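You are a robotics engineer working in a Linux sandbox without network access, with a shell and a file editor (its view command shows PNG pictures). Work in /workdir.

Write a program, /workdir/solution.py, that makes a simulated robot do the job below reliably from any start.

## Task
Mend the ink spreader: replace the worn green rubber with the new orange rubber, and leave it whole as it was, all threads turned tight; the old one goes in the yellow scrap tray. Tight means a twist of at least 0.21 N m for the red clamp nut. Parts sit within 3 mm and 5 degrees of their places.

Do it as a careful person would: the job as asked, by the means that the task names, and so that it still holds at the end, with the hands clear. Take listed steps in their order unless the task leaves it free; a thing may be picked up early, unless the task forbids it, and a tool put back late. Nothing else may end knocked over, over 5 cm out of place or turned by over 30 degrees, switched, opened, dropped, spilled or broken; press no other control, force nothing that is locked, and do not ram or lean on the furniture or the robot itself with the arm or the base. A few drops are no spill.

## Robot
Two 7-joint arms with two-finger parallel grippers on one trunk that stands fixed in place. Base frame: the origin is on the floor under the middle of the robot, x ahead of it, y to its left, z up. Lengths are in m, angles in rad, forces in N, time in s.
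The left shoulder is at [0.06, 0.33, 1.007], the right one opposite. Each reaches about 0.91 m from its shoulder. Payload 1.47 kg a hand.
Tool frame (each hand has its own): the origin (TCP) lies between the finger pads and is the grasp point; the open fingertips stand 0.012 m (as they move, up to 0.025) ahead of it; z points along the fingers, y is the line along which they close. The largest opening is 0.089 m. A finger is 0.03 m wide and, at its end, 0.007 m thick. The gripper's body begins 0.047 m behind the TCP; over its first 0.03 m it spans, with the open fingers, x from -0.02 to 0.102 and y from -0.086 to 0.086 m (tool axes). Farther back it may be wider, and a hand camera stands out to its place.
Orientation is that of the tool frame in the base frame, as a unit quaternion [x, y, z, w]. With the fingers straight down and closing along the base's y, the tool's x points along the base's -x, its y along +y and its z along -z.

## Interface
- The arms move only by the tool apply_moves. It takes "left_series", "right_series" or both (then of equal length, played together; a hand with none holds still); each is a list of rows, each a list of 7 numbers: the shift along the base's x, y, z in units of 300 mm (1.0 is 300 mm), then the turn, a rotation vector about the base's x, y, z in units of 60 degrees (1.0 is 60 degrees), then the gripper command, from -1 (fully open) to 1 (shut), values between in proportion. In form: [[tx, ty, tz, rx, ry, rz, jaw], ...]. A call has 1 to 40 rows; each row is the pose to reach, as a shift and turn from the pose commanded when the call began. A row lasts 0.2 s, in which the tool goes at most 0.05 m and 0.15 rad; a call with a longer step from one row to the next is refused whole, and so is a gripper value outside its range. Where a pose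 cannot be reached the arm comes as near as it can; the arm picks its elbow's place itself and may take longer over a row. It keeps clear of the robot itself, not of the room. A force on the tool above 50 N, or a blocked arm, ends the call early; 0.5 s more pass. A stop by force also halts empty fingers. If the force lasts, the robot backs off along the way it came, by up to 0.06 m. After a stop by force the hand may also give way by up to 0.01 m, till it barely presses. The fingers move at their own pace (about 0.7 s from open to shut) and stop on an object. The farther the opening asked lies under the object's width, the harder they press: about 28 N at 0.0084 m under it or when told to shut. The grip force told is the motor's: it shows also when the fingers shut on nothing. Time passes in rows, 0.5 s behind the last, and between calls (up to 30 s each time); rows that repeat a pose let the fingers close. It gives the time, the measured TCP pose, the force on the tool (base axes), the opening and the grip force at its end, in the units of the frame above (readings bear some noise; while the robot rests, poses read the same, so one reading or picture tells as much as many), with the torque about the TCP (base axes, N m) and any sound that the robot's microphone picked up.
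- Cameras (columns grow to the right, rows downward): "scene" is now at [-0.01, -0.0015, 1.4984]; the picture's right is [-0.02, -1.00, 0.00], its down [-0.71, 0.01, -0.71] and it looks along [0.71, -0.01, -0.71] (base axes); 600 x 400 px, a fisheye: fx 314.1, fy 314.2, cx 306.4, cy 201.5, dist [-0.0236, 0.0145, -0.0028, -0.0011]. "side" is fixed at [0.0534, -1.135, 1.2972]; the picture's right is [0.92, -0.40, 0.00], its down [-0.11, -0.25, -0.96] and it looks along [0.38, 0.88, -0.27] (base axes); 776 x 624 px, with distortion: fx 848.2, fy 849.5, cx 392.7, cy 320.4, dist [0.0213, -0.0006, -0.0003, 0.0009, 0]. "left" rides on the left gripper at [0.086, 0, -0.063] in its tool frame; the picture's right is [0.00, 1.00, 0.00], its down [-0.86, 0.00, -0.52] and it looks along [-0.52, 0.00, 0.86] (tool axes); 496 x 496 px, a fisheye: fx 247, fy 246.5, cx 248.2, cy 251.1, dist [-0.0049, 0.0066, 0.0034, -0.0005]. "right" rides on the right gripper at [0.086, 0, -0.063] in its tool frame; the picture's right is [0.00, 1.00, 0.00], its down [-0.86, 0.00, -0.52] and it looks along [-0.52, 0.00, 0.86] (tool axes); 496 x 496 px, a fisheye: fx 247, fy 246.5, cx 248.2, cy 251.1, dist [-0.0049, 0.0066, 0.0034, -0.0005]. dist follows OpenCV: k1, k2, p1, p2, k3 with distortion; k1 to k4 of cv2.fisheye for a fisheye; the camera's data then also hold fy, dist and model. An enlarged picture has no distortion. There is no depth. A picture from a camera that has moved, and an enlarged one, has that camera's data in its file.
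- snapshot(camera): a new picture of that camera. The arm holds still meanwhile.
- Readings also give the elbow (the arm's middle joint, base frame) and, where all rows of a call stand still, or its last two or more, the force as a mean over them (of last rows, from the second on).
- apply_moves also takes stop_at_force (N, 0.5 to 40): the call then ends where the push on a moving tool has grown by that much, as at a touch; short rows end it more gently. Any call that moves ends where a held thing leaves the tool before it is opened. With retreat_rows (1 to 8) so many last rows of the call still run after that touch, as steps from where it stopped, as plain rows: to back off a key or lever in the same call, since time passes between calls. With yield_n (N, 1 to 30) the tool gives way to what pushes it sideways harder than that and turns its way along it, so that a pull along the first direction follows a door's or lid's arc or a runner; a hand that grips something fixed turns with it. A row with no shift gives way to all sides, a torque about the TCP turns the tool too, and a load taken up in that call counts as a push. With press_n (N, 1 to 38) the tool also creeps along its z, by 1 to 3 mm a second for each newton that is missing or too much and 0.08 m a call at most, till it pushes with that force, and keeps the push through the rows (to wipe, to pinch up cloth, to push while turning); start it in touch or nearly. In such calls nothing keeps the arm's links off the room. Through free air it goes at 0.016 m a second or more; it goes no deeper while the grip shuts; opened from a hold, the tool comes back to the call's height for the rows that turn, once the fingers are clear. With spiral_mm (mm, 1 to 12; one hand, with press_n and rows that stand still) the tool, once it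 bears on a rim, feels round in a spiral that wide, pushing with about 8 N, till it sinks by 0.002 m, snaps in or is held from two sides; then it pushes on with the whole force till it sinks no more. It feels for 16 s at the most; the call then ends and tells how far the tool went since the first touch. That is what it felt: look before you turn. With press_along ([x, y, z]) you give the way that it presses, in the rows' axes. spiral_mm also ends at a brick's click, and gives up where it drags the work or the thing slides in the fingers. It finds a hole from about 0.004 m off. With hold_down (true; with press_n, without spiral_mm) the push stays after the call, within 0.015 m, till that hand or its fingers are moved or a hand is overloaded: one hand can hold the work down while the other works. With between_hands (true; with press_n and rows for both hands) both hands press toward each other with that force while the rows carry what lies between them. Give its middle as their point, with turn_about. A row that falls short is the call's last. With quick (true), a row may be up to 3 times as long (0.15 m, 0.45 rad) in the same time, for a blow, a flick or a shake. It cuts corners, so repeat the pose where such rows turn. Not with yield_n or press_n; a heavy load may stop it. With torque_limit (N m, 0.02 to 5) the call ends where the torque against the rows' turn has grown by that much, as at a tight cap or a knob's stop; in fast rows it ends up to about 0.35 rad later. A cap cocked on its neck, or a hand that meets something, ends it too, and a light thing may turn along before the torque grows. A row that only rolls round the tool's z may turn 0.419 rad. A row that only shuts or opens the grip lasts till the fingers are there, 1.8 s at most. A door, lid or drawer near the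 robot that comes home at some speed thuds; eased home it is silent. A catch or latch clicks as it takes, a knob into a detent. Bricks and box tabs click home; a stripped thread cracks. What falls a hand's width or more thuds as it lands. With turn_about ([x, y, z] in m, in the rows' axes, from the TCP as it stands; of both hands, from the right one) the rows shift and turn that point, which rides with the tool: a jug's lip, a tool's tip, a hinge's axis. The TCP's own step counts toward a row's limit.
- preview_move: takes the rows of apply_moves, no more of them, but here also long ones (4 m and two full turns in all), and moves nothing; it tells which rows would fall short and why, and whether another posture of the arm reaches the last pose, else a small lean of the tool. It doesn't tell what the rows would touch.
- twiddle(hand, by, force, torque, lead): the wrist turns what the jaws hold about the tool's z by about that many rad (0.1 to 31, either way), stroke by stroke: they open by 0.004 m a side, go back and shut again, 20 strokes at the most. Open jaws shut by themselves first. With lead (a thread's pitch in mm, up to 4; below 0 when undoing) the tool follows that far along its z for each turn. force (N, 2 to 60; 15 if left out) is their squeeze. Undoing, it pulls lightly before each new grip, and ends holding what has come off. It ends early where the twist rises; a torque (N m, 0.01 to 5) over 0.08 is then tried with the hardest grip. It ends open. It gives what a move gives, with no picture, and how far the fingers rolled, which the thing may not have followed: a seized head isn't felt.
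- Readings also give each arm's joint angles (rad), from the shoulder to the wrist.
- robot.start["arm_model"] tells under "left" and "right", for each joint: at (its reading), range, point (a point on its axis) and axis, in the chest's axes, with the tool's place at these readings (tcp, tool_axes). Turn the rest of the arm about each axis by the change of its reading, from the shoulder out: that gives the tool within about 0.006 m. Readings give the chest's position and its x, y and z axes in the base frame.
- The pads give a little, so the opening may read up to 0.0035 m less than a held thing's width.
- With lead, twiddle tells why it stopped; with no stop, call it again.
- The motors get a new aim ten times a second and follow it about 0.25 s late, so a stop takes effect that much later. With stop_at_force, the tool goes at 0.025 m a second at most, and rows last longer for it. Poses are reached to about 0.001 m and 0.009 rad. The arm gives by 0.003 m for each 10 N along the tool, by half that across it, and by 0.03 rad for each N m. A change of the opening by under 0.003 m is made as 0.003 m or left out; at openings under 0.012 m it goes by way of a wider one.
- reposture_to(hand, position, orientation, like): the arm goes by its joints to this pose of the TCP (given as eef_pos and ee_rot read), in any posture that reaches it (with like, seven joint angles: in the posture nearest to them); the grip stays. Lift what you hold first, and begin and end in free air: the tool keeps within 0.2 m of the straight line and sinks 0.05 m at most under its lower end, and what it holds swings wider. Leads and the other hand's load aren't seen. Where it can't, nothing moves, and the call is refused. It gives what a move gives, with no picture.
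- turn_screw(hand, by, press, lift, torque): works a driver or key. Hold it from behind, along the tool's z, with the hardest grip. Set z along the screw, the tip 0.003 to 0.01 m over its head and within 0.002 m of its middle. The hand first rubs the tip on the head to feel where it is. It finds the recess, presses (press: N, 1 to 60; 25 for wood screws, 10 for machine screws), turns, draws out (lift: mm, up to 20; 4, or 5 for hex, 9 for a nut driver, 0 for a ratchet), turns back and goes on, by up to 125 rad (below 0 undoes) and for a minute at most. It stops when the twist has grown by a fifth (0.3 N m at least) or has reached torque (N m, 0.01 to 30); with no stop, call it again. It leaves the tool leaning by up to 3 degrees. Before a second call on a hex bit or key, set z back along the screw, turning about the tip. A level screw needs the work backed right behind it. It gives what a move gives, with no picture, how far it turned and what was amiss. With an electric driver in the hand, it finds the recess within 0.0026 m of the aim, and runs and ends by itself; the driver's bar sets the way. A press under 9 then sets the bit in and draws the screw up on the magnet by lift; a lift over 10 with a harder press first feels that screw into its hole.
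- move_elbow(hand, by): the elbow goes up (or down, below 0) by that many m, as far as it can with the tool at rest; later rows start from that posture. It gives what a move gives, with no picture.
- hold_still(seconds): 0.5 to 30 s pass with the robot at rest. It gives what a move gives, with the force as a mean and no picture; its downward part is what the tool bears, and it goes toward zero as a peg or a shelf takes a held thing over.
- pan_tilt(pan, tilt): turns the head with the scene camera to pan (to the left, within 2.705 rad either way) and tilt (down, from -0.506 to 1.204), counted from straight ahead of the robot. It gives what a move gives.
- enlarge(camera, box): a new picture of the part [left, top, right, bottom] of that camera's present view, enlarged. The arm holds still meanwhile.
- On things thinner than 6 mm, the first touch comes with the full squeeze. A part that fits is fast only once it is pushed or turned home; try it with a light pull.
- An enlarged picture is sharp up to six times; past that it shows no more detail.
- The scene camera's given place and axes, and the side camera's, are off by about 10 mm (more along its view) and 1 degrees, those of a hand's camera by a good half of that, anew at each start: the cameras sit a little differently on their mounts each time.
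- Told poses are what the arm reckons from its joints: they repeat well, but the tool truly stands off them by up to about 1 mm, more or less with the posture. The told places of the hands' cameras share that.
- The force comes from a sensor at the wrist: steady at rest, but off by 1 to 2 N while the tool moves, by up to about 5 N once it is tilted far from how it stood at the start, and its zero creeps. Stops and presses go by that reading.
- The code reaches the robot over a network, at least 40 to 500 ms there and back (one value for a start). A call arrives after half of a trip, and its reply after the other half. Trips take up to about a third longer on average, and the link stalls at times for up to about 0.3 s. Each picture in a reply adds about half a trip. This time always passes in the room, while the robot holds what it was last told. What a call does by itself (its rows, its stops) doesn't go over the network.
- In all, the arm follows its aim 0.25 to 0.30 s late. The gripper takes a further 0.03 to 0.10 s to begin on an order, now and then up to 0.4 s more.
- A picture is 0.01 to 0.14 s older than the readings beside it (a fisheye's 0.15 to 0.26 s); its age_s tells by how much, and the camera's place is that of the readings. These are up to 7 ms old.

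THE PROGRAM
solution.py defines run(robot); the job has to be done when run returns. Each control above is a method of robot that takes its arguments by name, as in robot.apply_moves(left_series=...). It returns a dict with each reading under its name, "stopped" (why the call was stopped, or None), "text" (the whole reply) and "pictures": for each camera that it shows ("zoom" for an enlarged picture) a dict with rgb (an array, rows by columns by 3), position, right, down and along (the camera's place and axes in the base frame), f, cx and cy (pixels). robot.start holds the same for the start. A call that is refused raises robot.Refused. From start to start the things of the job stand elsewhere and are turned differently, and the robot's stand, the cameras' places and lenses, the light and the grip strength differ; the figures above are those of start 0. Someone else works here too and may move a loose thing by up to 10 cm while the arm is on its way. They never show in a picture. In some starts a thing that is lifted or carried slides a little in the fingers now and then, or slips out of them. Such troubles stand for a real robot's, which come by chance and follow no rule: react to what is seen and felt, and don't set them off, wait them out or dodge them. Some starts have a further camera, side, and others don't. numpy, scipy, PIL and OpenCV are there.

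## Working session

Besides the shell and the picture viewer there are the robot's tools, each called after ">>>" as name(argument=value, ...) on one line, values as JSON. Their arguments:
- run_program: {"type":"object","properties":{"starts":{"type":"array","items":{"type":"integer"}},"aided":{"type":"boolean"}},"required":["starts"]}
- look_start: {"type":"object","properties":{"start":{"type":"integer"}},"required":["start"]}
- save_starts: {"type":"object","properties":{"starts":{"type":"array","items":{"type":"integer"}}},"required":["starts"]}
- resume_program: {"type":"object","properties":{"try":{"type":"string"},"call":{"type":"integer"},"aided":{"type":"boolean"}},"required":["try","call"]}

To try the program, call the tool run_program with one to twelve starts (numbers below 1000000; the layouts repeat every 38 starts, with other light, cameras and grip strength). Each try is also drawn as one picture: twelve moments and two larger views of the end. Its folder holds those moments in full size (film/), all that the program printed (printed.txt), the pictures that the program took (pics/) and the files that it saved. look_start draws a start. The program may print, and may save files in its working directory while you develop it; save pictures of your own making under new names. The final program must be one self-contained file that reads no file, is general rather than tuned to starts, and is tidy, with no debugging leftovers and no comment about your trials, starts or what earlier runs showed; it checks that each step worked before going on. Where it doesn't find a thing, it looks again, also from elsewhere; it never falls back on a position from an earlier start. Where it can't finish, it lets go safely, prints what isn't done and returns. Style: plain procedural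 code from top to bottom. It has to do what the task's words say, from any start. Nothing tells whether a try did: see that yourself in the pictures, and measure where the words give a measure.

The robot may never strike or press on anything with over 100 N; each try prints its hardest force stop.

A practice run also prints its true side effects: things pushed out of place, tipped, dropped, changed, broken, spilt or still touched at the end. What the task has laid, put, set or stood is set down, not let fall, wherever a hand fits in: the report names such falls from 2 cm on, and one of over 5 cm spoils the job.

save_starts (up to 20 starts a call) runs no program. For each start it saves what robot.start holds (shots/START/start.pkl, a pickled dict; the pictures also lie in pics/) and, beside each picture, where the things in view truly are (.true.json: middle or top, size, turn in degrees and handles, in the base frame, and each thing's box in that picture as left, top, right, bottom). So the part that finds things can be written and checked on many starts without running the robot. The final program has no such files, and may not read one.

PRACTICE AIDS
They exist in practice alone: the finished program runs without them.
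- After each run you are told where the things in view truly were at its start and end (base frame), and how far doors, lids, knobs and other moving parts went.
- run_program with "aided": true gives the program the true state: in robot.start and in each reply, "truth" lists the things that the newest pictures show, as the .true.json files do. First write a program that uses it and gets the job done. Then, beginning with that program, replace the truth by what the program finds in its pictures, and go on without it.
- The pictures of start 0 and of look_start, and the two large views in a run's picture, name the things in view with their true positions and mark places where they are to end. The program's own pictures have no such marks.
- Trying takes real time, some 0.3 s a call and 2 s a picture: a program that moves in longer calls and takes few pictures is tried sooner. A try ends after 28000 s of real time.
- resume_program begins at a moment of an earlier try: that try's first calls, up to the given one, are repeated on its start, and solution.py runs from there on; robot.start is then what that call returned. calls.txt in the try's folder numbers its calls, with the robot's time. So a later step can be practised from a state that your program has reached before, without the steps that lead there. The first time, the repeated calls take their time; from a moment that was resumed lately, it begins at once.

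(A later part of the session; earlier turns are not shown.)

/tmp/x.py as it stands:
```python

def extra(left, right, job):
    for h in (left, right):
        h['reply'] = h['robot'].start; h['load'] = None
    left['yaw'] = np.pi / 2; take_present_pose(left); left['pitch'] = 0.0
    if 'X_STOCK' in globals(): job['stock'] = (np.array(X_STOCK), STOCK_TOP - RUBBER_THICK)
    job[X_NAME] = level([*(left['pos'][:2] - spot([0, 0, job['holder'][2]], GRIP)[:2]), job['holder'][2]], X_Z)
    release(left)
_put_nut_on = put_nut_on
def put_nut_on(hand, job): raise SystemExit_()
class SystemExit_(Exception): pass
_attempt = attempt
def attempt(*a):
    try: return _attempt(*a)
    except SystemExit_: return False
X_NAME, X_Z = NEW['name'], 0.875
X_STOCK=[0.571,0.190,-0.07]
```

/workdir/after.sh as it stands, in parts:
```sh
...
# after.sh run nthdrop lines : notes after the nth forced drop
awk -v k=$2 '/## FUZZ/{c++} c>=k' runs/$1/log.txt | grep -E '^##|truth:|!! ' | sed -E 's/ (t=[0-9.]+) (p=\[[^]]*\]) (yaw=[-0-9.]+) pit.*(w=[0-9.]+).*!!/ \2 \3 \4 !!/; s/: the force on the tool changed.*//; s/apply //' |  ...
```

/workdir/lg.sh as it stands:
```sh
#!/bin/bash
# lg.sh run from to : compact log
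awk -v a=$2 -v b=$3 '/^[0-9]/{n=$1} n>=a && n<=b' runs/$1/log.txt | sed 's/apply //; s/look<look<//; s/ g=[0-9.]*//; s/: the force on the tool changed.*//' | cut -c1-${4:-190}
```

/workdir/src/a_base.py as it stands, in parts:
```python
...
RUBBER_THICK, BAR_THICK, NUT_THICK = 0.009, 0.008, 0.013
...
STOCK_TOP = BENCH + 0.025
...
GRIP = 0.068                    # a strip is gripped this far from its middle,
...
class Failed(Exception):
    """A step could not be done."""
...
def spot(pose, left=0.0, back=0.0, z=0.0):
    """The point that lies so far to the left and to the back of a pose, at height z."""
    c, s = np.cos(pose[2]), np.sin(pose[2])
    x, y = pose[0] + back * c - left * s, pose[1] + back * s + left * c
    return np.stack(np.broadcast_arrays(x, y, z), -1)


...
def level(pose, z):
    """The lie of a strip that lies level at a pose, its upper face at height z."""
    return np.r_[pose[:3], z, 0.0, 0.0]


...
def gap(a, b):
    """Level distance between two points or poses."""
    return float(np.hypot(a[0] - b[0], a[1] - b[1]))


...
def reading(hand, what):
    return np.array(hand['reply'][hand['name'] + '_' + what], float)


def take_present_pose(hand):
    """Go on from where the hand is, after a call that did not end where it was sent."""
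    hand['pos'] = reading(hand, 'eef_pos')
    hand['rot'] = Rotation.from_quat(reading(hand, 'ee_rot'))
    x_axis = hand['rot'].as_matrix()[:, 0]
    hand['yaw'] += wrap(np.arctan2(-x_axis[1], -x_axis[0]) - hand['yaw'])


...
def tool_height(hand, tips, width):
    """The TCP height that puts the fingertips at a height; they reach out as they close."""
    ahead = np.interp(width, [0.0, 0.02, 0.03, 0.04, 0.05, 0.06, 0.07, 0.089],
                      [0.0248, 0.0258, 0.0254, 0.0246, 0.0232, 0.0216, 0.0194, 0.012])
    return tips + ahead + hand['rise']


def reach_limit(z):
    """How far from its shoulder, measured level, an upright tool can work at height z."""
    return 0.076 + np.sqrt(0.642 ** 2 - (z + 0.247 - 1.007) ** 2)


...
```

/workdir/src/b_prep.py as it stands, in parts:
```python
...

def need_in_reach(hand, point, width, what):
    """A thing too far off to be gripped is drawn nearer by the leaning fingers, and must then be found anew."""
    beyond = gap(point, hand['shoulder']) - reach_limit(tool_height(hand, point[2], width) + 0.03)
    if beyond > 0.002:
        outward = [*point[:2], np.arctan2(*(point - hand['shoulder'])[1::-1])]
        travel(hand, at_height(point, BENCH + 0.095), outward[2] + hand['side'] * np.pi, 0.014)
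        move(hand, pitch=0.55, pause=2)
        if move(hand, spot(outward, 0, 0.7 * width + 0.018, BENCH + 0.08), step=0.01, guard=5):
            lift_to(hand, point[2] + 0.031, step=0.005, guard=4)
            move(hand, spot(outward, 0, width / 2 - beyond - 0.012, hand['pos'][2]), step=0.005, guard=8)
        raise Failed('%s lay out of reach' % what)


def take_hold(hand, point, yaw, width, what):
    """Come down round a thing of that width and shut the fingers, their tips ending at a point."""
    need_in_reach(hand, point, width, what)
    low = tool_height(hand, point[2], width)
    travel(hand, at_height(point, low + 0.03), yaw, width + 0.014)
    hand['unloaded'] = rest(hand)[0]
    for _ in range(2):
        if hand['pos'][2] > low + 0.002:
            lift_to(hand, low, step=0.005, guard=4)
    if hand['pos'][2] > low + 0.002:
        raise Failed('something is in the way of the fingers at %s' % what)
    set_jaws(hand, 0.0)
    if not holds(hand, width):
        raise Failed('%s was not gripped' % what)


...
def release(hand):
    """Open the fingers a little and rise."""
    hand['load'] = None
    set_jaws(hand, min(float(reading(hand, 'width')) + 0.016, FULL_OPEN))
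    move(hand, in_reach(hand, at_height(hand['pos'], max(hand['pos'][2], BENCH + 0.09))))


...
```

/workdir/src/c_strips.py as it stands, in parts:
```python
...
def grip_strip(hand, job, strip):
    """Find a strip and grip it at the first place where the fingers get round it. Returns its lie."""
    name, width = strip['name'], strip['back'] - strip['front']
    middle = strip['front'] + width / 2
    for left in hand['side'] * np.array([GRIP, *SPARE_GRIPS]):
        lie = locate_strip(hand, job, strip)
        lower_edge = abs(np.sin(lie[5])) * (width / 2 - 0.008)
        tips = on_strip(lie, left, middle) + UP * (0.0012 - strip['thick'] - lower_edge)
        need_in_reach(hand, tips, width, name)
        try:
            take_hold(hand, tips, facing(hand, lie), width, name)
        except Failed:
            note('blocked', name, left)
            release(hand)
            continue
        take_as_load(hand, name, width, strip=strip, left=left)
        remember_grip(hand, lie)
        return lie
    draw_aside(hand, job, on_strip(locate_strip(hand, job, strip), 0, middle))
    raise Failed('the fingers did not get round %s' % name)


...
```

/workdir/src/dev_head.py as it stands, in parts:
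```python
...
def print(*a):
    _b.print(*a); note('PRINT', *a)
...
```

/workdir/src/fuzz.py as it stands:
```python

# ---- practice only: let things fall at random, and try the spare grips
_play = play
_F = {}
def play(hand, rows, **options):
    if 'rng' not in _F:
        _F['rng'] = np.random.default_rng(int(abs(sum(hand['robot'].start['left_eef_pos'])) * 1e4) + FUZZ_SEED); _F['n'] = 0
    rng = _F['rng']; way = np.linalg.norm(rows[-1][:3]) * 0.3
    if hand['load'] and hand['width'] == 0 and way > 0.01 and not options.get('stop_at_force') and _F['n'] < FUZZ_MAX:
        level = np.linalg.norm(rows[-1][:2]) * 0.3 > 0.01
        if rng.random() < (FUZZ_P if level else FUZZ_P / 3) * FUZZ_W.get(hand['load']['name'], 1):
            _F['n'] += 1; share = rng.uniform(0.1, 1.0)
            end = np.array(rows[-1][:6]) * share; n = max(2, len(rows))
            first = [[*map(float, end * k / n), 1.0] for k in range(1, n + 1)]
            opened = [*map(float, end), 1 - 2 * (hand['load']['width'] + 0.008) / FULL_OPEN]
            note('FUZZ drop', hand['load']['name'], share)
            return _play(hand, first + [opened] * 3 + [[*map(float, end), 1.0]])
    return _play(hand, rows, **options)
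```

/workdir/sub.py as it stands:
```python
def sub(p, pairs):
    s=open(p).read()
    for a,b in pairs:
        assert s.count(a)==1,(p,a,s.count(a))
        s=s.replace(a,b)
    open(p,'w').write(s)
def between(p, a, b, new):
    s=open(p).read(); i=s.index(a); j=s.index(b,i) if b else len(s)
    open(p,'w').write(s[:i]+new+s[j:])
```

```bash
cd /workdir; grep -n -E '^##|truth:|!! ' runs/028_start802/log.txt | sed -E 's/ (t=[0-9.]+) (p=\[[^]]*\]) (yaw=[-0-9.]+) pit.*(w=[0-9.]+).*!!/ \2 \3 \4 !!/; s/: the force on the tool changed.*//; s/apply //' | cut -c1-200 | head -70
```

```text
3:## STEP put the new rubber on 2 441.7000
5:## PRINT Trouble: the right hand cannot get to its place.
11:      truth: holder [0.588, -0.109, 0.868] -100/0; new [0.507, -0.132, 0.854] -99/0; bar [0.612, -0.114, 0.876] -99/0; nut [0.625, -0.029, 0.856] 166/0; nut [0.597, -0.198, 0.856] -65/0; old [0.546
12:## holder [ 0.5531 -0.1026 -0.1745] 0.8662 [ 0.5532 -0.1026 -0.1642] [0.9861 0.9861 1.     1.     0.3333 0.1667]
15:## see the new rubber 0.6410 [ 0.5168 -0.1334 -0.1622  0.8622  0.0187  0.    ] [1.     0.7639 0.3889 1.     0.3333 1.    ]
16:## see the new rubber 0.6418 [ 0.5167 -0.1333 -0.1602  0.8606  0.0017  0.    ] [1.     0.8889 0.3333 1.     0.3333 1.    ]
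17:## see the new rubber 0.8830 [ 0.5166 -0.1336 -0.1602  0.859  -0.0005  0.    ] [1.     0.8472 1.     1.     0.9583 1.    ]
20:13 take_hold<grip_strip<take_strip l p=[0.5188, -0.0649, 0.8782] yaw=80.3 w=0.0621 !! stopped in row 7 (left hand)
22:15 set_jaws<take_hold<grip_strip l p=[0.5162, -0.0673, 0.8839] yaw=80.3 w=0.0099 !! stops so far: 1, the hardest at 50 N | stopped in row 1 (left hand): the force on the tool passed its limit at 50
23:## blocked the new rubber 0.0680
24:16 set_jaws<release<grip_strip l p=[0.5158, -0.0678, 0.884] yaw=80.3 w=0.0259 !! stops so far: 1, the hardest at 50 N
25:17 release<grip_strip<take_strip l p=[0.5155, -0.0675, 0.9399] yaw=80.3 w=0.0259 !! stops so far: 1, the hardest at 50 N
26:18 travel<locate_strip<grip_strip l p=[0.5155, -0.0675, 0.9446] yaw=80.3 w=0.0259 !! stops so far: 1, the hardest at 50 N
27:19 travel<locate_strip<grip_strip l p=[0.5223, -0.0946, 0.9633] yaw=80.7 w=0.0646 !! stops so far: 1, the hardest at 50 N
29:      truth: holder [0.598, -0.114, 0.868] -101/0; new [0.517, -0.137, 0.854] -101/0; bar [0.621, -0.119, 0.876] -100/0
30:## see the new rubber 0.8890 [ 0.5256 -0.1386 -0.1889  0.859  -0.0034 -0.0001] [1.     0.7361 1.     1.     1.     1.    ]
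31:21 travel<take_hold<grip_strip l p=[0.5231, -0.103, 0.9038] yaw=78.9 w=0.0621 !! stops so far: 1, the hardest at 50 N
32:22 hold_ rest<take_hold<grip_strip l p=[0.523, -0.103, 0.904] yaw=78.9 w=0.0621 !! stops so far: 1, the hardest at 50 N
33:23 take_hold<grip_strip<take_strip l p=[0.5229, -0.1035, 0.8786] yaw=78.9 w=0.0621 !! stops so far: 1, the hardest at 50 N | stopped in row 7 (left hand)
34:24 take_hold<grip_strip<take_strip l p=[0.5234, -0.1036, 0.8784] yaw=78.9 w=0.0621 !! stops so far: 1, the hardest at 50 N | stopped in row 1 (left hand)
35:## blocked the new rubber 0.0350
36:25 set_jaws<release<grip_strip l p=[0.5229, -0.1031, 0.8779] yaw=78.9 w=0.0781 !! stops so far: 1, the hardest at 50 N
37:26 release<grip_strip<take_strip l p=[0.5224, -0.1032, 0.9389] yaw=79.0 w=0.0781 !! stops so far: 1, the hardest at 50 N
38:27 travel<locate_strip<grip_strip l p=[0.5224, -0.1032, 0.945] yaw=79.0 w=0.0781 !! stops so far: 1, the hardest at 50 N
39:28 travel<locate_strip<grip_strip l p=[0.5327, -0.1002, 0.9635] yaw=79.0 w=0.0653 !! stops so far: 1, the hardest at 50 N
41:## see the new rubber 0.8946 [ 0.5255 -0.1386 -0.1888  0.8587 -0.0039  0.    ] [1.     0.8194 0.9722 1.     1.     1.    ]
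42:30 travel<take_hold<grip_strip l p=[0.5337, -0.0428, 0.9035] yaw=79.0 w=0.0621 !! stops so far: 1, the hardest at 50 N
43:31 hold_ rest<take_hold<grip_strip l p=[0.5338, -0.0427, 0.9034] yaw=79.0 w=0.0621 !! stops so far: 1, the hardest at 50 N
44:32 take_hold<grip_strip<take_strip l p=[0.5343, -0.043, 0.8928] yaw=78.9 w=0.0621 !! stops so far: 1, the hardest at 50 N | stopped in row 5 (left hand)
45:33 take_hold<grip_strip<take_strip l p=[0.5345, -0.0432, 0.8914] yaw=78.9 w=0.0621 !! stops so far: 1, the hardest at 50 N | stopped in row 3 (left hand)
46:## blocked the new rubber 0.0960
47:34 set_jaws<release<grip_strip l p=[0.5346, -0.0428, 0.8922] yaw=78.9 w=0.0781 !! stops so far: 1, the hardest at 50 N
48:35 release<grip_strip<take_strip l p=[0.5342, -0.0428, 0.9404] yaw=78.9 w=0.0781 !! stops so far: 1, the hardest at 50 N
49:36 travel<locate_strip<grip_strip l p=[0.5338, -0.0428, 0.9453] yaw=78.9 w=0.0781 !! stops so far: 1, the hardest at 50 N
50:37 travel<locate_strip<grip_strip l p=[0.5322, -0.1, 0.9635] yaw=78.9 w=0.0646 !! stops so far: 1, the hardest at 50 N
52:      truth: holder [0.601, -0.111, 0.868] -103/0; new [0.516, -0.137, 0.854] -101/0; bar [0.623, -0.116, 0.876] -102/0
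53:## see the new rubber 0.9019 [ 0.5252 -0.1383 -0.1953  0.8586 -0.004  -0.    ] [1.     0.9167 1.     1.     1.     1.    ]
54:39 travel<need_in_reach<grip_strip l p=[0.484, -0.215, 0.9454] yaw=128.0 w=0.0134 !! stops so far: 1, the hardest at 50 N
55:40 need_in_reach<grip_strip<take_strip l p=[0.4845, -0.2151, 0.9459] yaw=127.8 w=0.0134 !! stops so far: 1, the hardest at 50 N
56:41 need_in_reach<grip_strip<take_strip l p=[0.5284, -0.2716, 0.9303] yaw=127.8 w=0.0134 !! stops so far: 1, the hardest at 50 N
57:42 need_in_reach<grip_strip<take_strip l p=[0.5286, -0.2728, 0.8846] yaw=127.9 w=0.0131 !! stops so far: 1, the hardest at 50 N
58:43 need_in_reach<grip_strip<take_strip l p=[0.4989, -0.2333, 0.8833] yaw=127.9 w=0.0131 !! stops so far: 1, the hardest at 50 N
59:## PRINT Trouble: the new rubber lay out of reach.
60:44 set_jaws<release<let_go l p=[0.4973, -0.2338, 0.8831] yaw=127.7 w=0.0288 !! stops so far: 1, the hardest at 50 N
61:45 release<let_go l p=[0.485, -0.2156, 0.9391] yaw=128.0 w=0.0291 !! stops so far: 1, the hardest at 50 N
62:46 travel<stand_by l p=[0.4844, -0.2143, 0.9442] yaw=127.9 w=0.0291 !! stops so far: 1, the hardest at 50 N
63:47 travel<stand_by l p=[0.4396, 0.371, 1.0301] yaw=180.0 w=0.0291 !! stops so far: 1, the hardest at 50 N
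64:48 travel<locate_holder<put_strip_on l p=[0.5593, -0.0629, 0.9737] yaw=80.6 w=0.0653 !! stops so far: 1, the hardest at 50 N
66:      truth: holder [0.602, -0.106, 0.868] -105/0; new [0.513, -0.092, 0.854] -106/0; bar [0.625, -0.103, 0.876] -107/0; nut [0.598, -0.194, 0.856] -68/0; old [0.522, -0.351, 0.858] -94/0; tray [0.
67:## holder [ 0.5652 -0.0966 -0.2443] 0.8618 [ 0.5665 -0.0975 -0.2523] [1.     0.9722 0.9167 1.     0.2917 0.4167]
68:50 travel<locate_strip<grip_strip l p=[0.5328, -0.0986, 0.9628] yaw=78.8 w=0.0653 !! stops so far: 1, the hardest at 50 N
70:## see the new rubber 0.5862 [ 0.5181 -0.1085 -0.2856  0.8586 -0.0007 -0.    ] [0.9722 0.9444 0.0278 0.3333 0.25   0.2917]
71:## see the new rubber 0.8660 [ 0.5222 -0.0946 -0.2847  0.8587 -0.007  -0.0001] [0.9722 1.     0.8056 0.9167 0.9167 0.9167]
72:52 travel<locate_strip<grip_strip l p=[0.5328, -0.0548, 0.9631] yaw=73.7 w=0.0653 !! stops so far: 1, the hardest at 50 N
74:## see the new rubber 0.8945 [ 0.5216 -0.095  -0.2863  0.8586 -0.0042 -0.0001] [1.     1.     1.     1.     0.9583 1.    ]
75:54 travel<take_hold<grip_strip l p=[0.532, -0.0263, 0.9031] yaw=73.7 w=0.0624 !! stops so far: 1, the hardest at 50 N
76:55 hold_ rest<take_hold<grip_strip l p=[0.5319, -0.0264, 0.9032] yaw=73.7 w=0.0624 !! stops so far: 1, the hardest at 50 N
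77:56 take_hold<grip_strip<take_strip l p=[0.5321, -0.027, 0.8786] yaw=73.7 w=0.0624 !! stops so far: 1, the hardest at 50 N | stopped in row 7 (left hand)
78:57 take_hold<grip_strip<take_strip l p=[0.5325, -0.0272, 0.8783] yaw=73.7 w=0.0624 !! stops so far: 1, the hardest at 50 N | stopped in row 2 (left hand)
79:## blocked the new rubber 0.0680
80:58 set_jaws<release<grip_strip l p=[0.5321, -0.0271, 0.8776] yaw=73.3 w=0.0784 !! stops so far: 1, the hardest at 50 N
81:59 release<grip_strip<take_strip l p=[0.5318, -0.0267, 0.94] yaw=73.3 w=0.0784 !! stops so far: 1, the hardest at 50 N
82:60 travel<locate_strip<grip_strip l p=[0.5319, -0.0266, 0.9447] yaw=73.3 w=0.0784 !! stops so far: 1, the hardest at 50 N
83:61 travel<locate_strip<grip_strip l p=[0.5326, -0.0559, 0.9626] yaw=73.4 w=0.0656 !! stops so far: 1, the hardest at 50 N
85:## see the new rubber 0.8890 [ 0.5224 -0.0944 -0.2858  0.8585 -0.0041  0.    ] [1.     1.     0.9444 1.     1.     1.    ]
86:63 travel<take_hold<grip_strip l p=[0.5233, -0.0577, 0.9027] yaw=73.4 w=0.0624 !! stops so far: 1, the hardest at 50 N
87:64 hold_ rest<take_hold<grip_strip l p=[0.5233, -0.0577, 0.9028] yaw=73.4 w=0.0624 !! stops so far: 1, the hardest at 50 N
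88:65 take_hold<grip_strip<take_strip l p=[0.5236, -0.0582, 0.8781] yaw=73.5 w=0.0624 !! stops so far: 1, the hardest at 50 N | stopped in row 7 (left hand)
89:66 take_hold<grip_strip<take_strip l p=[0.5237, -0.0583, 0.878] yaw=73.6 w=0.0624 !! stops so far: 1, the hardest at 50 N | stopped in row 1 (left hand)
90:## blocked the new rubber 0.0350
```

View /workdir/runs/028_start802/film.png

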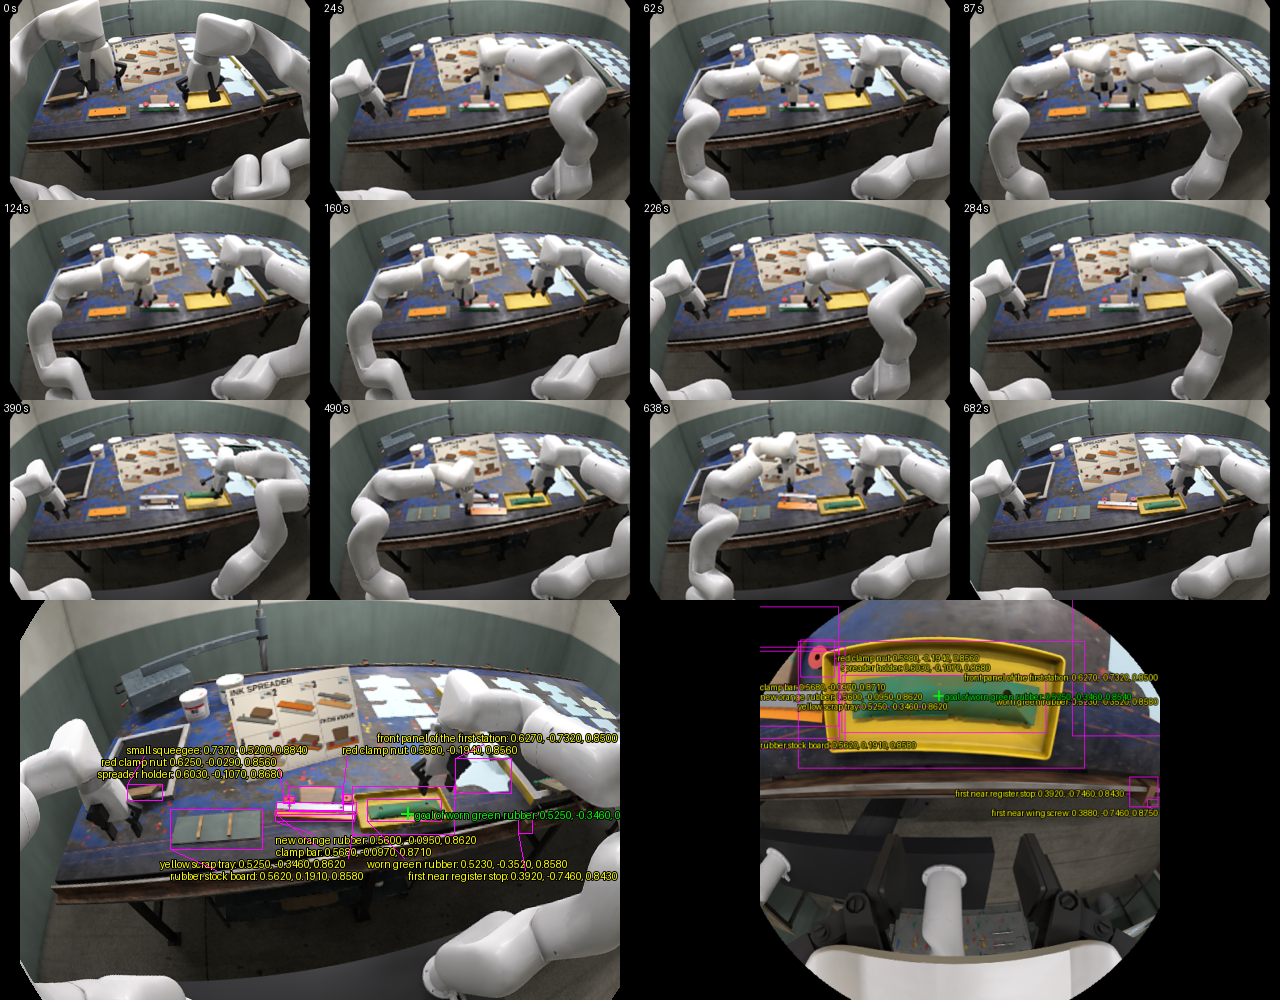

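```bash
cd /workdir; ./lg.sh 028_start802 1 16 220; sed -n 90,150p runs/028_start802/log.txt | grep -E '^##|truth' | cut -c1-200
```

```text
1 set_jaws<release<extra l t=440.9 p=[0.5175, -0.0686, 0.9196] yaw=80.8 pit=0.1 F=[-0.9, 0.2, 0.4] T=[-0.04, -0.17, -0.01] w=0.016 q=[0.5, 0.5, 0.3, 1.5, -0.2, 1.2, -0.9]
2 release<extra l t=441.7 p=[0.5175, -0.0681, 0.9397] yaw=80.8 pit=0.1 F=[-0.8, -0.2, 0.5] T=[0.02, -0.15, -0.01] w=0.016 q=[0.5, 0.5, 0.3, 1.5, -0.2, 1.2, -0.9]
## STEP put the new rubber on 2 441.7000
3 travel<stand_by<locate_holder r t=443.7 p=[0.3375, -0.3003, 1.0201] yaw=95.3 pit=0.3 F=[-0.2, -0.8, -0.6] T=[0.12, -0.03, -0.01] w=0.0659 q=[-0.0, -0.7, 0.1, 2.5, 0.1, 1.4, 1.5]
## PRINT Trouble: the right hand cannot get to its place.
4 travel<stand_by l t=444.6 p=[0.517, -0.068, 0.9452] yaw=80.8 pit=0.1 F=[-0.3, 0.6, 0.4] T=[-0.1, -0.08, -0.02] w=0.016 q=[0.5, 0.5, 0.3, 1.4, -0.2, 1.2, -0.9]
5 travel<stand_by l t=447.8 p=[0.4396, 0.3698, 1.0306] yaw=179.7 pit=-0.0 F=[-0.1, 0.7, 0.7] T=[-0.12, -0.05, -0.02] w=0.016 q=[-0.1, -0.3, -0.0, 2.2, -0.0, 1.3, -0.1]
6 travel<stand_by<locate_holder r t=449.8 p=[0.4403, -0.3703, 1.0297] yaw=179.9 pit=-0.1 F=[-0.4, -0.5, -0.6] T=[0.07, -0.06, -0.01] w=0.0659 q=[0.2, -0.3, -0.3, 2.2, -0.1, 1.3, -0.0]
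7 travel<locate_holder<put_strip_on l t=453.1 p=[0.5591, -0.0647, 0.9749] yaw=79.9 pit=-0.2 F=[-0.2, 0.0, 0.2] T=[-0.02, -0.05, 0.0] w=0.0653 q=[0.5, 0.6, 0.3, 1.2, -0.2, 1.4, -1.0]
8 snaps locate_holder pic0
      truth: holder [0.588, -0.109, 0.868] -100/0; new [0.507, -0.132, 0.854] -99/0; bar [0.612, -0.114, 0.876] -99/0; nut [0.625, -0.029, 0.856] 166/0; nut [0.597, -0.198, 0.856] -65/0; old [0.546, -0.399, 0.858] -94/0;
## holder [ 0.5531 -0.1026 -0.1745] 0.8662 [ 0.5532 -0.1026 -0.1642] [0.9861 0.9861 1.     1.     0.3333 0.1667]
9 travel<locate_strip<grip_strip l t=456.4 p=[0.5125, -0.0966, 0.9804] yaw=79.9 pit=-0.2 F=[-0.4, 0.1, 0.8] T=[-0.03, -0.1, 0.0] w=0.0646 q=[0.5, 0.6, 0.4, 1.3, -0.2, 1.4, -0.9]
10 snaps locate_strip pic1
## see the new rubber 0.6410 [ 0.5168 -0.1334 -0.1622  0.8622  0.0187  0.    ] [1.     0.7639 0.3889 1.     0.3333 1.    ]
## see the new rubber 0.6418 [ 0.5167 -0.1333 -0.1602  0.8606  0.0017  0.    ] [1.     0.8889 0.3333 1.     0.3333 1.    ]
## see the new rubber 0.8830 [ 0.5166 -0.1336 -0.1602  0.859  -0.0005  0.    ] [1.     0.8472 1.     1.     0.9583 1.    ]
11 travel<take_hold<grip_strip l t=464.3 p=[0.5181, -0.0651, 0.9042] yaw=80.3 pit=-0.2 F=[-0.9, 0.2, 0.7] T=[-0.03, -0.16, 0.0] w=0.0621 q=[0.4, 0.5, 0.4, 1.5, -0.2, 1.1, -0.9]
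12 hold_ rest<take_hold<grip_strip l t=465.4 p=[0.5182, -0.0653, 0.9045] yaw=80.3 pit=-0.1 F=[-1.0, 0.1, 0.9] T=[-0.02, -0.18, -0.01] w=0.0621 q=[0.4, 0.5, 0.4, 1.5, -0.2, 1.1, -0.9]
13 take_hold<grip_strip<take_strip l t=467.7 p=[0.5188, -0.0649, 0.8782] yaw=80.3 pit=-0.0 F=[-0.6, 0.4, 1.5] T=[-0.11, -0.12, -0.02] w=0.0621 q=[0.4, 0.6, 0.3, 1.6, -0.2, 1.0, -0.9] !! stopped in row 7 (left hand)
14 take_hold<grip_strip<take_strip l t=468.5 p=[0.5197, -0.0652, 0.8777] yaw=80.3 pit=0.2 F=[-0.4, 1.2, 5.5] T=[-0.08, -0.27, -0.03] w=0.0624 q=[0.4, 0.6, 0.3, 1.6, -0.2, 1.0, -0.9]
15 set_jaws<take_hold<grip_strip l t=469.6 p=[0.5162, -0.0673, 0.8839] yaw=80.3 pit=0.1 F=[-0.8, 2.0, 3.2] T=[-0.09, -0.14, 0.01] w=0.0099 q=[0.4, 0.6, 0.3, 1.6, -0.2, 1.1, -0.9] !! stops so far: 1, the hardest at 50 N |
## blocked the new rubber 0.0680
16 set_jaws<release<grip_strip l t=471.0 p=[0.5158, -0.0678, 0.884] yaw=80.3 pit=-0.0 F=[-0.6, 0.5, 1.1] T=[-0.12, -0.1, -0.01] w=0.0259 q=[0.4, 0.6, 0.3, 1.6, -0.2, 1.1, -0.9] !! stops so far: 1, the hardest at 50 N
## blocked the new rubber 0.0350
## see the new rubber 0.9004 [ 0.5221 -0.0947 -0.2857  0.8585 -0.0036 -0.0001] [1. 1. 1. 1. 1. 1.]
## blocked the new rubber 0.0960
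      truth: bar [0.626, -0.103, 0.876] -107/0
## see the new rubber 0.9031 [ 0.5221 -0.0948 -0.2855  0.8588 -0.0005  0.    ] [1. 1. 1. 1. 1. 1.]
## blocked the new rubber -0.0960
## see the new rubber 0.8974 [ 0.5221 -0.0945 -0.2861  0.8586 -0.0078 -0.0001] [1. 1. 1. 1. 1. 1.]
## PRINT Trouble: the fingers did not get round the new rubber.
      truth: new [0.496, -0.089, 0.854] -108/0
## holder [ 0.5665 -0.096  -0.2443] 0.8490 [ 0.5674 -0.0968 -0.2576] [1.     1.     1.     1.     0.2083 0.5   ]
## see the new rubber 0.8854 [ 0.5052 -0.0912 -0.3094  0.8585 -0.0028 -0.    ] [1.    1.    1.    1.    1.    0.875]
## see the new rubber 0.8990 [ 0.5053 -0.0911 -0.3096  0.8586 -0.0072 -0.0001] [1. 1. 1. 1. 1. 1.]
      truth: new [0.496, -0.089, 0.855] -108/0
## grip [-0.2579  0.0945 -1.1899  0.5566  4.2875  0.0363] [0.7639 0.7222 0.9722    nan 1.        nan]
```

```bash
cd /workdir; cat > /tmp/f.py <<'E'
import re,glob,numpy as np
d=[]
for f in sorted(glob.glob('runs/02[024]_*/log.txt')):
    L=[l for l in open(f) if l[0].isdigit()]
    for i,l in enumerate(L):
        if 'set_jaws<take_hold' in l:
            j=i-1
            while 'hold_ rest<take_hold' not in L[j]: j-=1
            F=lambda s: float(re.search(r'F=\[([^\]]*)\]',s).group(1).split(',')[2])
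            d.append((F(L[i-1])-F(L[j]),f,l.split()[0],l.split()[2],i-j))
d.sort()
a=np.array([x[0] for x in d]); print(len(a),np.percentile(a,[0,1,50,99,100])); print(d[-8:]); print(sum(x[4]>2 for x in d))
E
python3 /tmp/f.py
```

```text
451 [-1.   -0.5   0.1   0.65  3.4 ]
[(0.5000000000000001, 'runs/022_start766/log.txt', '200', 'set_jaws<take_hold<take_strip', 2), (0.6, 'runs/022_start772/log.txt', '201', 'set_jaws<take_hold<take_strip', 2), (0.6000000000000001, 'runs/020_start773/log.txt', '83', 'set_jaws<take_hold<grip_nut', 2), (0.7, 'runs/022_start762/log.txt', '520', 'set_jaws<take_hold<grip_nut', 2), (0.7, 'runs/024_start787/log.txt', '212', 'set_jaws<take_hold<take_strip', 2), (0.8, 'runs/020_start779/log.txt', '55', 'set_jaws<take_hold<grip_nut', 2), (1.4, 'runs/020_start761/log.txt', '295', 'set_jaws<take_hold<take_strip', 2), (3.4, 'runs/022_start761/log.txt', '295', 'set_jaws<take_hold<take_strip', 2)]
0
```

```bash
cd /workdir; python3 - <<'E'
from sub import *
sub('src/b_prep.py',[
('''def need_in_reach(hand, point, width, what):
    """A thing too far off to be gripped is drawn nearer by the leaning fingers, and must then be found anew."""
    beyond = gap(point, hand['shoulder']) - reach_limit(tool_height(hand, point[2], width) + 0.03)
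    if beyond > 0.002:
''','''def beyond_reach(hand, point, width):
    """How much too far off a point is for the fingertips to come down on it."""
    return gap(point, hand['shoulder']) - reach_limit(tool_height(hand, point[2], width) + 0.03) - 0.002


def need_in_reach(hand, point, width, what):
    """A thing too far off to be gripped is drawn nearer by the leaning fingers, and must then be found anew."""
    beyond = beyond_reach(hand, point, width)
    if beyond > 0:
'''),
("width / 2 - beyond - 0.012","width / 2 - beyond - 0.014"),
('''    if hand['pos'][2] > low + 0.002:
        raise Failed('something is in''','''    if hand['pos'][2] > low + 0.002 or reading(hand, 'wrist_force')[2] > hand['unloaded'] + 2.5:
        raise Failed('something is in'''),
])
sub('src/c_strips.py',[
('''        need_in_reach(hand, tips, width, name)
        try:
''','''        if abs(left) != GRIP and beyond_reach(hand, tips, width) > 0:
            continue
        need_in_reach(hand, tips, width, name)
        try:
'''),
])
E
cat > src/x6.py <<'E'

def extra(left, right, job):
    for h in (left, right):
        h['reply'] = h['robot'].start; h['load'] = None
    take_present_pose(right); right['pitch'] = 0.0
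    left['yaw'] = np.pi / 2; take_present_pose(left); left['pitch'] = 0.0
    if 'X_STOCK' in globals(): job['stock'] = (np.array(X_STOCK), STOCK_TOP - RUBBER_THICK)
    job[X_NAME] = level([*(left['pos'][:2] - spot([0, 0, job['holder'][2]], GRIP)[:2]), job['holder'][2]], X_Z)
    release(left)
_put_nut_on = put_nut_on
def put_nut_on(hand, job): raise SystemExit_()
class SystemExit_(Exception): pass
_attempt = attempt
def attempt(*a):
    try: return _attempt(*a)
    except SystemExit_: return False
E
(cat src/x6.py; echo "X_NAME, X_Z = NEW['name'], 0.875"; echo "X_STOCK=[0.571,0.190,-0.07]") > /tmp/x.py; ./build.py dev 026_start802 10 /tmp/x.py
```

```text
unused: ['_put_nut_on']
1549 solution.py
```

>>> resume_program(try="026_start802", call=286, aided=true)

```text
start 802: the program ran to its end; ended at 598 s after 128 calls; force stops 0; side effects: none; picture: runs/029_start802/film.png
truly, at the start (base frame, m): spreader holder middle [0.588, -0.109, 0.868], turned -100.0 degrees; new orange rubber middle [0.562, 0.191, 0.87], turned -94.0 degrees; clamp bar middle [0.552, -0.102, 0.871], turned -100.0 degrees; red clamp nut middle [0.564, -0.031, 0.881], turned -100.0 degrees; red clamp nut middle [0.54, -0.173, 0.881], turned -100.0 degrees; worn green rubber middle [0.543, -0.101, 0.862], turned -100.0 degrees; scrap top [0.547, -0.393, 0.854], turned -94.0 degrees; rubber stock board middle [0.562, 0.191, 0.858], turned -94.0 degrees; yellow scrap tray middle [0.547, -0.393, 0.862], turned -94.0 degrees
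truly, at the end (base frame, m): spreader holder middle [0.592, -0.107, 0.868], turned -102.0 degrees; new orange rubber middle [0.548, -0.098, 0.862], turned -102.0 degrees; clamp bar middle [0.556, -0.1, 0.871], turned -102.0 degrees; red clamp nut middle [0.625, -0.029, 0.856], turned 166.0 degrees; red clamp nut middle [0.597, -0.198, 0.856], turned -65.0 degrees; worn green rubber middle [0.546, -0.399, 0.858], turned -94.0 degrees; scrap top [0.548, -0.393, 0.854], turned -94.0 degrees; yellow scrap tray middle [0.548, -0.393, 0.862], turned -94.0 degrees; rubber stock board middle [0.562, 0.191, 0.858], turned -94.0 degrees; small squeegee middle [0.737, 0.52, 0.884], turned -90.0 degrees; first near wing screw middle [0.388, -0.746, 0.875], turned to 0.0 degrees (shut 0.0, open 180.0); first near register stop middle [0.392, -0.746, 0.843], slid to 0.0 (shut -0.04, open 0.04); front panel of the first station middle [0.627, -0.732, 0.85], its own corners [[0.588, -0.575, 0.85], [0.584, -0.875, 0.85], [0.69, -0.899, 0.85], [0.702, -0.581, 0.85]], 100% lying open
truly, parts that move: first near wing screw turns from 0 (shut) to 180 (open) degrees: 0 at the start, 0 to 0 on the way, 0 at the end; first near register stop slides from -40 (shut) to 40 (open) mm: 0 at the start, 0 to 0 on the way, 0 at the end
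Trouble: the fingers did not get round the new rubber.
Not done: put the left nut on; put the right nut on; tighten the nuts; slide the spreader back; see that the spreader is whole.
```

```bash
cd /workdir; (cat src/x6.py; echo "X_NAME, X_Z = NEW['name'], 0.875"; echo "X_STOCK=[0.561,0.229,0.0]") > /tmp/x.py; ./build.py dev 026_start803 10 /tmp/x.py; ./lg.sh 026_start803 289 291
```

```text
unused: ['_put_nut_on']
1549 solution.py
289 enlar see_stud pic60
## stud [-0.5 -0.9  0. ] 0.7491
## studs apart 0.1443
## FUZZ drop the new rubber 0.2695
290 carry_strip<lay_on_studs<put_strip_on l t=466.8 p=[0.5572, -0.0319, 0.9201] yaw=77.9 pit=-0.0 F=[-0.2, -0.6, 0.0] T=[0.11, -0.02, -0.01] w=0.0 q=[0.5, 0.5, 0.2, 1.4, -0.1, 1.2, -1.1]
## PRINT Trouble: the new rubber slipped from the fingers.
291 set_jaws<release<let_go l t=467.7 p=[0.557, -0.0318, 0.92] yaw=77.9 pit=-0.0 F=[-0.1, -0.6, 0.0] T=[0.11, -0.01, -0.02] w=0.016 q=[0.5, 0.5, 0.2, 1.4, -0.1, 1.2, -1.1]
```

>>> resume_program(try="026_start803", call=290, aided=true)

```text
start 803: the program ran to its end; ended at 703 s after 141 calls; force stops 0; side effects: none; picture: runs/030_start803/film.png
truly, at the start (base frame, m): spreader holder middle [0.554, -0.066, 0.868], turned -103.0 degrees; new orange rubber middle [0.552, 0.229, 0.87], turned -90.0 degrees; clamp bar middle [0.519, -0.057, 0.871], turned -103.0 degrees; red clamp nut middle [0.536, 0.013, 0.881], turned -103.0 degrees; red clamp nut middle [0.502, -0.127, 0.881], turned -103.0 degrees; worn green rubber middle [0.51, -0.055, 0.862], turned -103.0 degrees; scrap top [0.557, -0.347, 0.854], turned -85.0 degrees; yellow scrap tray middle [0.557, -0.347, 0.862], turned -85.0 degrees; rubber stock board middle [0.552, 0.229,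 0.858], turned -90.0 degrees
truly, at the end (base frame, m): spreader holder middle [0.551, -0.067, 0.868], turned -103.0 degrees; new orange rubber middle [0.506, -0.056, 0.862], turned -103.0 degrees; clamp bar middle [0.515, -0.058, 0.871], turned -103.0 degrees; red clamp nut middle [0.596, 0.01, 0.856], turned 157.0 degrees; red clamp nut middle [0.557, -0.154, 0.856], turned -80.0 degrees; worn green rubber middle [0.558, -0.35, 0.858], turned -85.0 degrees; scrap top [0.558, -0.347, 0.854], turned -85.0 degrees; yellow scrap tray middle [0.558, -0.347, 0.862], turned -85.0 degrees; rubber stock board middle [0.552, 0.229, 0.858], turned -90.0 degrees; first near wing screw middle [0.388, -0.696, 0.875], turned to 0.0 degrees (shut 0.0, open 180.0); first near register stop middle [0.392, -0.696, 0.843], slid to 0.0 (shut -0.04, open 0.04); small squeegee middle [0.737, 0.57, 0.884], turned -90.0 degrees; front panel of the first station middle [0.627, -0.682, 0.85], its own corners [[0.588, -0.525, 0.85], [0.584, -0.825, 0.85], [0.69, -0.849, 0.85], [0.702, -0.531, 0.85]], 100% lying open
truly, parts that move: first near wing screw turns from 0 (shut) to 180 (open) degrees: 0 at the start, 0 to 0 on the way, 0 at the end; first near register stop slides from -40 (shut) to 40 (open) mm: 0 at the start, 0 to 0 on the way, 0 at the end
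Trouble: the new rubber lay askew.
Not done: put the left nut on; put the right nut on; tighten the nuts; slide the spreader back; see that the spreader is whole.
```

```bash
cd /workdir; grep -E '^##|truth:' runs/030_start803/log.txt | cut -c1-170 | head -40; (cat src/x6.py; echo "X_NAME, X_Z = NEW['name'], 0.875"; echo "X_STOCK=[0.574,0.194,0.21]") > /tmp/x.py; ./build.py dev 026_start805 10 /tmp/x.py; ./lg.sh 026_start805 295 297
```

```text
## STEP put the new rubber on 2 468.9000
      truth: holder [0.553, -0.064, 0.868] -102/0; new [0.544, -0.096, 0.881] -103/15; bar [0.575, -0.068, 0.876] -102/0; nut [0.596, 0.01, 0.856] 157/0; nut [0.557, -0.1
## holder [ 0.5158 -0.0565 -0.2094] 0.4826 [ 0.5155 -0.0573 -0.2169] [0.1528 0.4028 0.8611 1.     0.2083 0.4167]
## holder [ 0.5203 -0.058  -0.2094] 0.4790 [ 0.5193 -0.0565 -0.2037] [0.9028 0.5278 0.9167 0.9722 0.1667 0.75  ]
## holder [0.5503 0.1415 1.5359] 0.4756 [0.5494 0.1412 1.537 ] [0.2361 0.25   0.9722 0.5833 0.5417 0.375 ]
## holder [ 0.5218 -0.058  -0.2094] 0.4638 [ 0.5213 -0.0553 -0.203 ] [0.8056 0.6111 0.8889 0.6389 0.7083 0.7083]
## holder [0.5533 0.1415 1.501 ] 0.3428 [0.552  0.1411 1.5014] [0.3194 0.2639 0.7778 0.3611 0.5417 0.4583]
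## holder [0.5473 0.1415 1.5359] 0.5000 [0.5449 0.1405 1.5611] [0.25   0.1667 0.9444 0.25   0.3333 0.5   ]
## holder [ 0.3628 -0.127   0.    ] 0.5106 [ 0.3614 -0.1267  0.0146] [0.8194 0.0833 0.0833 0.     0.0833 0.1667]
## see the new rubber 0.7824 [ 0.5515 -0.097  -0.2115  0.8884 -0.0034  0.2627] [1.     0.8056 0.8056 0.5833 0.9167 0.9583]
## see the new rubber 0.7820 [ 0.5515 -0.097  -0.2114  0.8883 -0.004   0.2589] [1.     0.8194 0.8333 0.5556 0.9167 1.    ]
## see the new rubber 0.7037 [ 0.5557 -0.0698 -0.2137  0.859   0.0001  0.    ] [0.9861 0.2917 0.4167 0.5278 0.25   0.2917]
## see the new rubber 0.7822 [ 0.5515 -0.097  -0.2114  0.8884 -0.003   0.2612] [1.     0.7917 0.8611 0.5556 0.9583 1.    ]
## see the new rubber 0.7877 [ 0.5515 -0.097  -0.2114  0.8885 -0.0033  0.263 ] [1.     0.8056 0.75   0.5556 0.8333 1.    ]
## blocked the new rubber 0.0680
## see the new rubber 0.7794 [ 0.552  -0.098  -0.2144  0.8881 -0.0012  0.2133] [1.     0.8056 0.7778 0.9444 0.6667 0.9583]
## blocked the new rubber 0.0350
## see the new rubber 0.7725 [ 0.5522 -0.0974 -0.214   0.8883 -0.0024  0.2181] [1.     0.7917 0.8056 0.9167 0.6667 1.    ]
## see the new rubber 0.7673 [ 0.5522 -0.0974 -0.2139  0.8883 -0.0022  0.2178] [1.     0.8056 0.75   0.9444 0.6667 1.    ]
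## see the new rubber 0.7353 [ 0.5554 -0.0753 -0.2365  0.8589 -0.0001 -0.    ] [0.2778 0.125  0.3611 0.3611 0.75   0.25  ]
## see the new rubber 0.7891 [ 0.5522 -0.0974 -0.2141  0.8883 -0.0027  0.2188] [1.     0.7778 0.8056 0.9444 0.6667 1.    ]
## blocked the new rubber 0.0960
## see the new rubber 0.7708 [ 0.5521 -0.0977 -0.2136  0.8881 -0.004   0.2108] [1.     0.7917 0.7222 1.     0.5833 0.875 ]
## see the new rubber 0.7639 [ 0.5521 -0.0977 -0.2138  0.8881 -0.0038  0.2104] [1.     0.7778 0.7222 1.     0.5833 0.875 ]
## see the new rubber 0.7392 [ 0.5654 -0.0552 -0.2409  0.8561 -0.254  -0.0815] [0.1528 0.9306 0.0278 0.4722 0.1667 0.4167]
## see the new rubber 0.7839 [ 0.5521 -0.0977 -0.2137  0.8881 -0.0037  0.2103] [1.     0.7917 0.7222 1.     0.5833 0.9167]
## see the new rubber 0.7646 [ 0.5521 -0.0977 -0.2135  0.8881 -0.0045  0.2147] [1.     0.7917 0.75   1.     0.625  0.9583]
      truth: new [0.544, -0.096, 0.881] -103/14; bar [0.576, -0.068, 0.876] -102/0
## grip [ 9.4737 -0.1981  5.6637 -7.1275 19.5691  0.0275] [0.875  0.8889 0.4722 0.2778 0.4167 0.5   ]
## PRINT Trouble: the new rubber lay askew.
## touch 0.0084
      truth: new [0.553, 0.229, 0.87] -91/0
## holder [ 0.5173 -0.0565 -0.2094] 0.8632 [ 0.5174 -0.0568 -0.2033] [1.     1.     1.     1.     0.2917 0.375 ]
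## see the new rubber 0.5902 [ 0.5619  0.2283 -0.0138  0.8743  0.0018 -0.    ] [1.     1.     0.7778 1.     0.9167 1.    ]
## see the new rubber 0.8920 [ 0.562   0.2288 -0.0145  0.8746  0.0027 -0.    ] [1.     1.     0.9167 1.     0.9167 1.    ]
## grip [ 0.6486  0.3658  7.3169 -0.2041 -1.4948  0.0174] [0.6944 0.6528 0.7778    nan 1.        nan]
      truth: new [0.553, 0.23, 0.9] -91/0
## grip [ 0.5858  0.4449  7.3309  0.3165 -0.6453  0.0048] [0.6944 0.625  0.8889    nan 1.        nan]
      truth: new [0.566, -0.066, 0.9] -102/0
## stud [-0.5 -0.5  0. ] 0.6857
unused: ['_put_nut_on']
1549 solution.py
295 carry_strip<take_strip<put_strip_on l t=542.7 p=[0.5507, 0.2572, 0.9177] yaw=101.8 pit=0.5 F=[0.5, 0.1, -1.0] T=[0.06, 0.08, 0.0] w=0.0464 q=[0.1, 0.1, 0.0, 2.0, 0.0, 1.0, -1.2]
## FUZZ drop the new rubber 0.5665
296 carry_strip<locate_studs<lay_on_studs l t=548.0 p=[0.5342, 0.0642, 0.9179] yaw=111.8 pit=0.2 F=[0.3, 0.1, 0.3] T=[-0.01, 0.03, 0.01] w=0.0 q=[0.4, 0.3, 0.2, 1.8, -0.1, 1.0, -0.6]
## PRINT Trouble: the new rubber slipped from the fingers.
297 set_jaws<release<let_go l t=549.6 p=[0.5342, 0.0642, 0.9179] yaw=111.8 pit=0.2 F=[0.2, 0.1, 0.3] T=[-0.01, 0.02, 0.01] w=0.016 q=[0.4, 0.3, 0.2, 1.8, -0.1, 1.0, -0.6]
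```

>>> resume_program(try="026_start805", call=296, aided=true)

```text
start 805: the program ran to its end; ended at 1205 s after 193 calls; force stops 0; side effects: none; picture: runs/031_start805/film.png
truly, at the start (base frame, m): spreader holder middle [0.632, -0.099, 0.868], turned -62.0 degrees; new orange rubber middle [0.565, 0.192, 0.87], turned -78.0 degrees; clamp bar middle [0.6, -0.116, 0.871], turned -62.0 degrees; red clamp nut middle [0.566, -0.053, 0.881], turned -62.0 degrees; red clamp nut middle [0.634, -0.18, 0.881], turned -62.0 degrees; worn green rubber middle [0.592, -0.12, 0.862], turned -62.0 degrees; scrap top [0.54, -0.395, 0.854], turned -92.0 degrees; rubber stock board middle [0.565, 0.192, 0.858], turned -78.0 degrees; yellow scrap tray middle [0.54, -0.395, 0.862], turned -92.0 degrees
truly, at the end (base frame, m): spreader holder middle [0.631, -0.099, 0.868], turned -60.0 degrees; new orange rubber middle [0.592, -0.121, 0.862], turned -60.0 degrees; clamp bar middle [0.599, -0.117, 0.871], turned -60.0 degrees; red clamp nut middle [0.613, -0.013, 0.856], turned -118.0 degrees; red clamp nut middle [0.693, -0.164, 0.856], turned 12.0 degrees; worn green rubber middle [0.546, -0.4, 0.858], turned -92.0 degrees; scrap top [0.547, -0.395, 0.854], turned -91.0 degrees; yellow scrap tray middle [0.547, -0.395, 0.862], turned -91.0 degrees; rubber stock board middle [0.563, 0.19, 0.858], turned -79.0 degrees; small squeegee middle [0.737, 0.52, 0.884], turned -90.0 degrees; first near wing screw middle [0.388, -0.746, 0.875], turned to 0.0 degrees (shut 0.0, open 180.0); first near register stop middle [0.392, -0.746, 0.843], slid to 0.0 (shut -0.04, open 0.04); front panel of the first station middle [0.627, -0.732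, 0.85], its own corners [[0.588, -0.575, 0.85], [0.584, -0.875, 0.85], [0.69, -0.899, 0.85], [0.702, -0.581, 0.85]], 100% lying open
truly, parts that move: first near wing screw turns from 0 (shut) to 180 (open) degrees: 0 at the start, 0 to 0 on the way, 0 at the end; first near register stop slides from -40 (shut) to 40 (open) mm: 0 at the start, 0 to 0 on the way, 0 at the end
Trouble: the new rubber slipped from the fingers.
Trouble: the new rubber cannot be measured.
Trouble: the new rubber lay askew.
Trouble: the clamp bar does not sit square in the fingers.
Not done: put the left nut on; put the right nut on; tighten the nuts; slide the spreader back; see that the spreader is whole.
```

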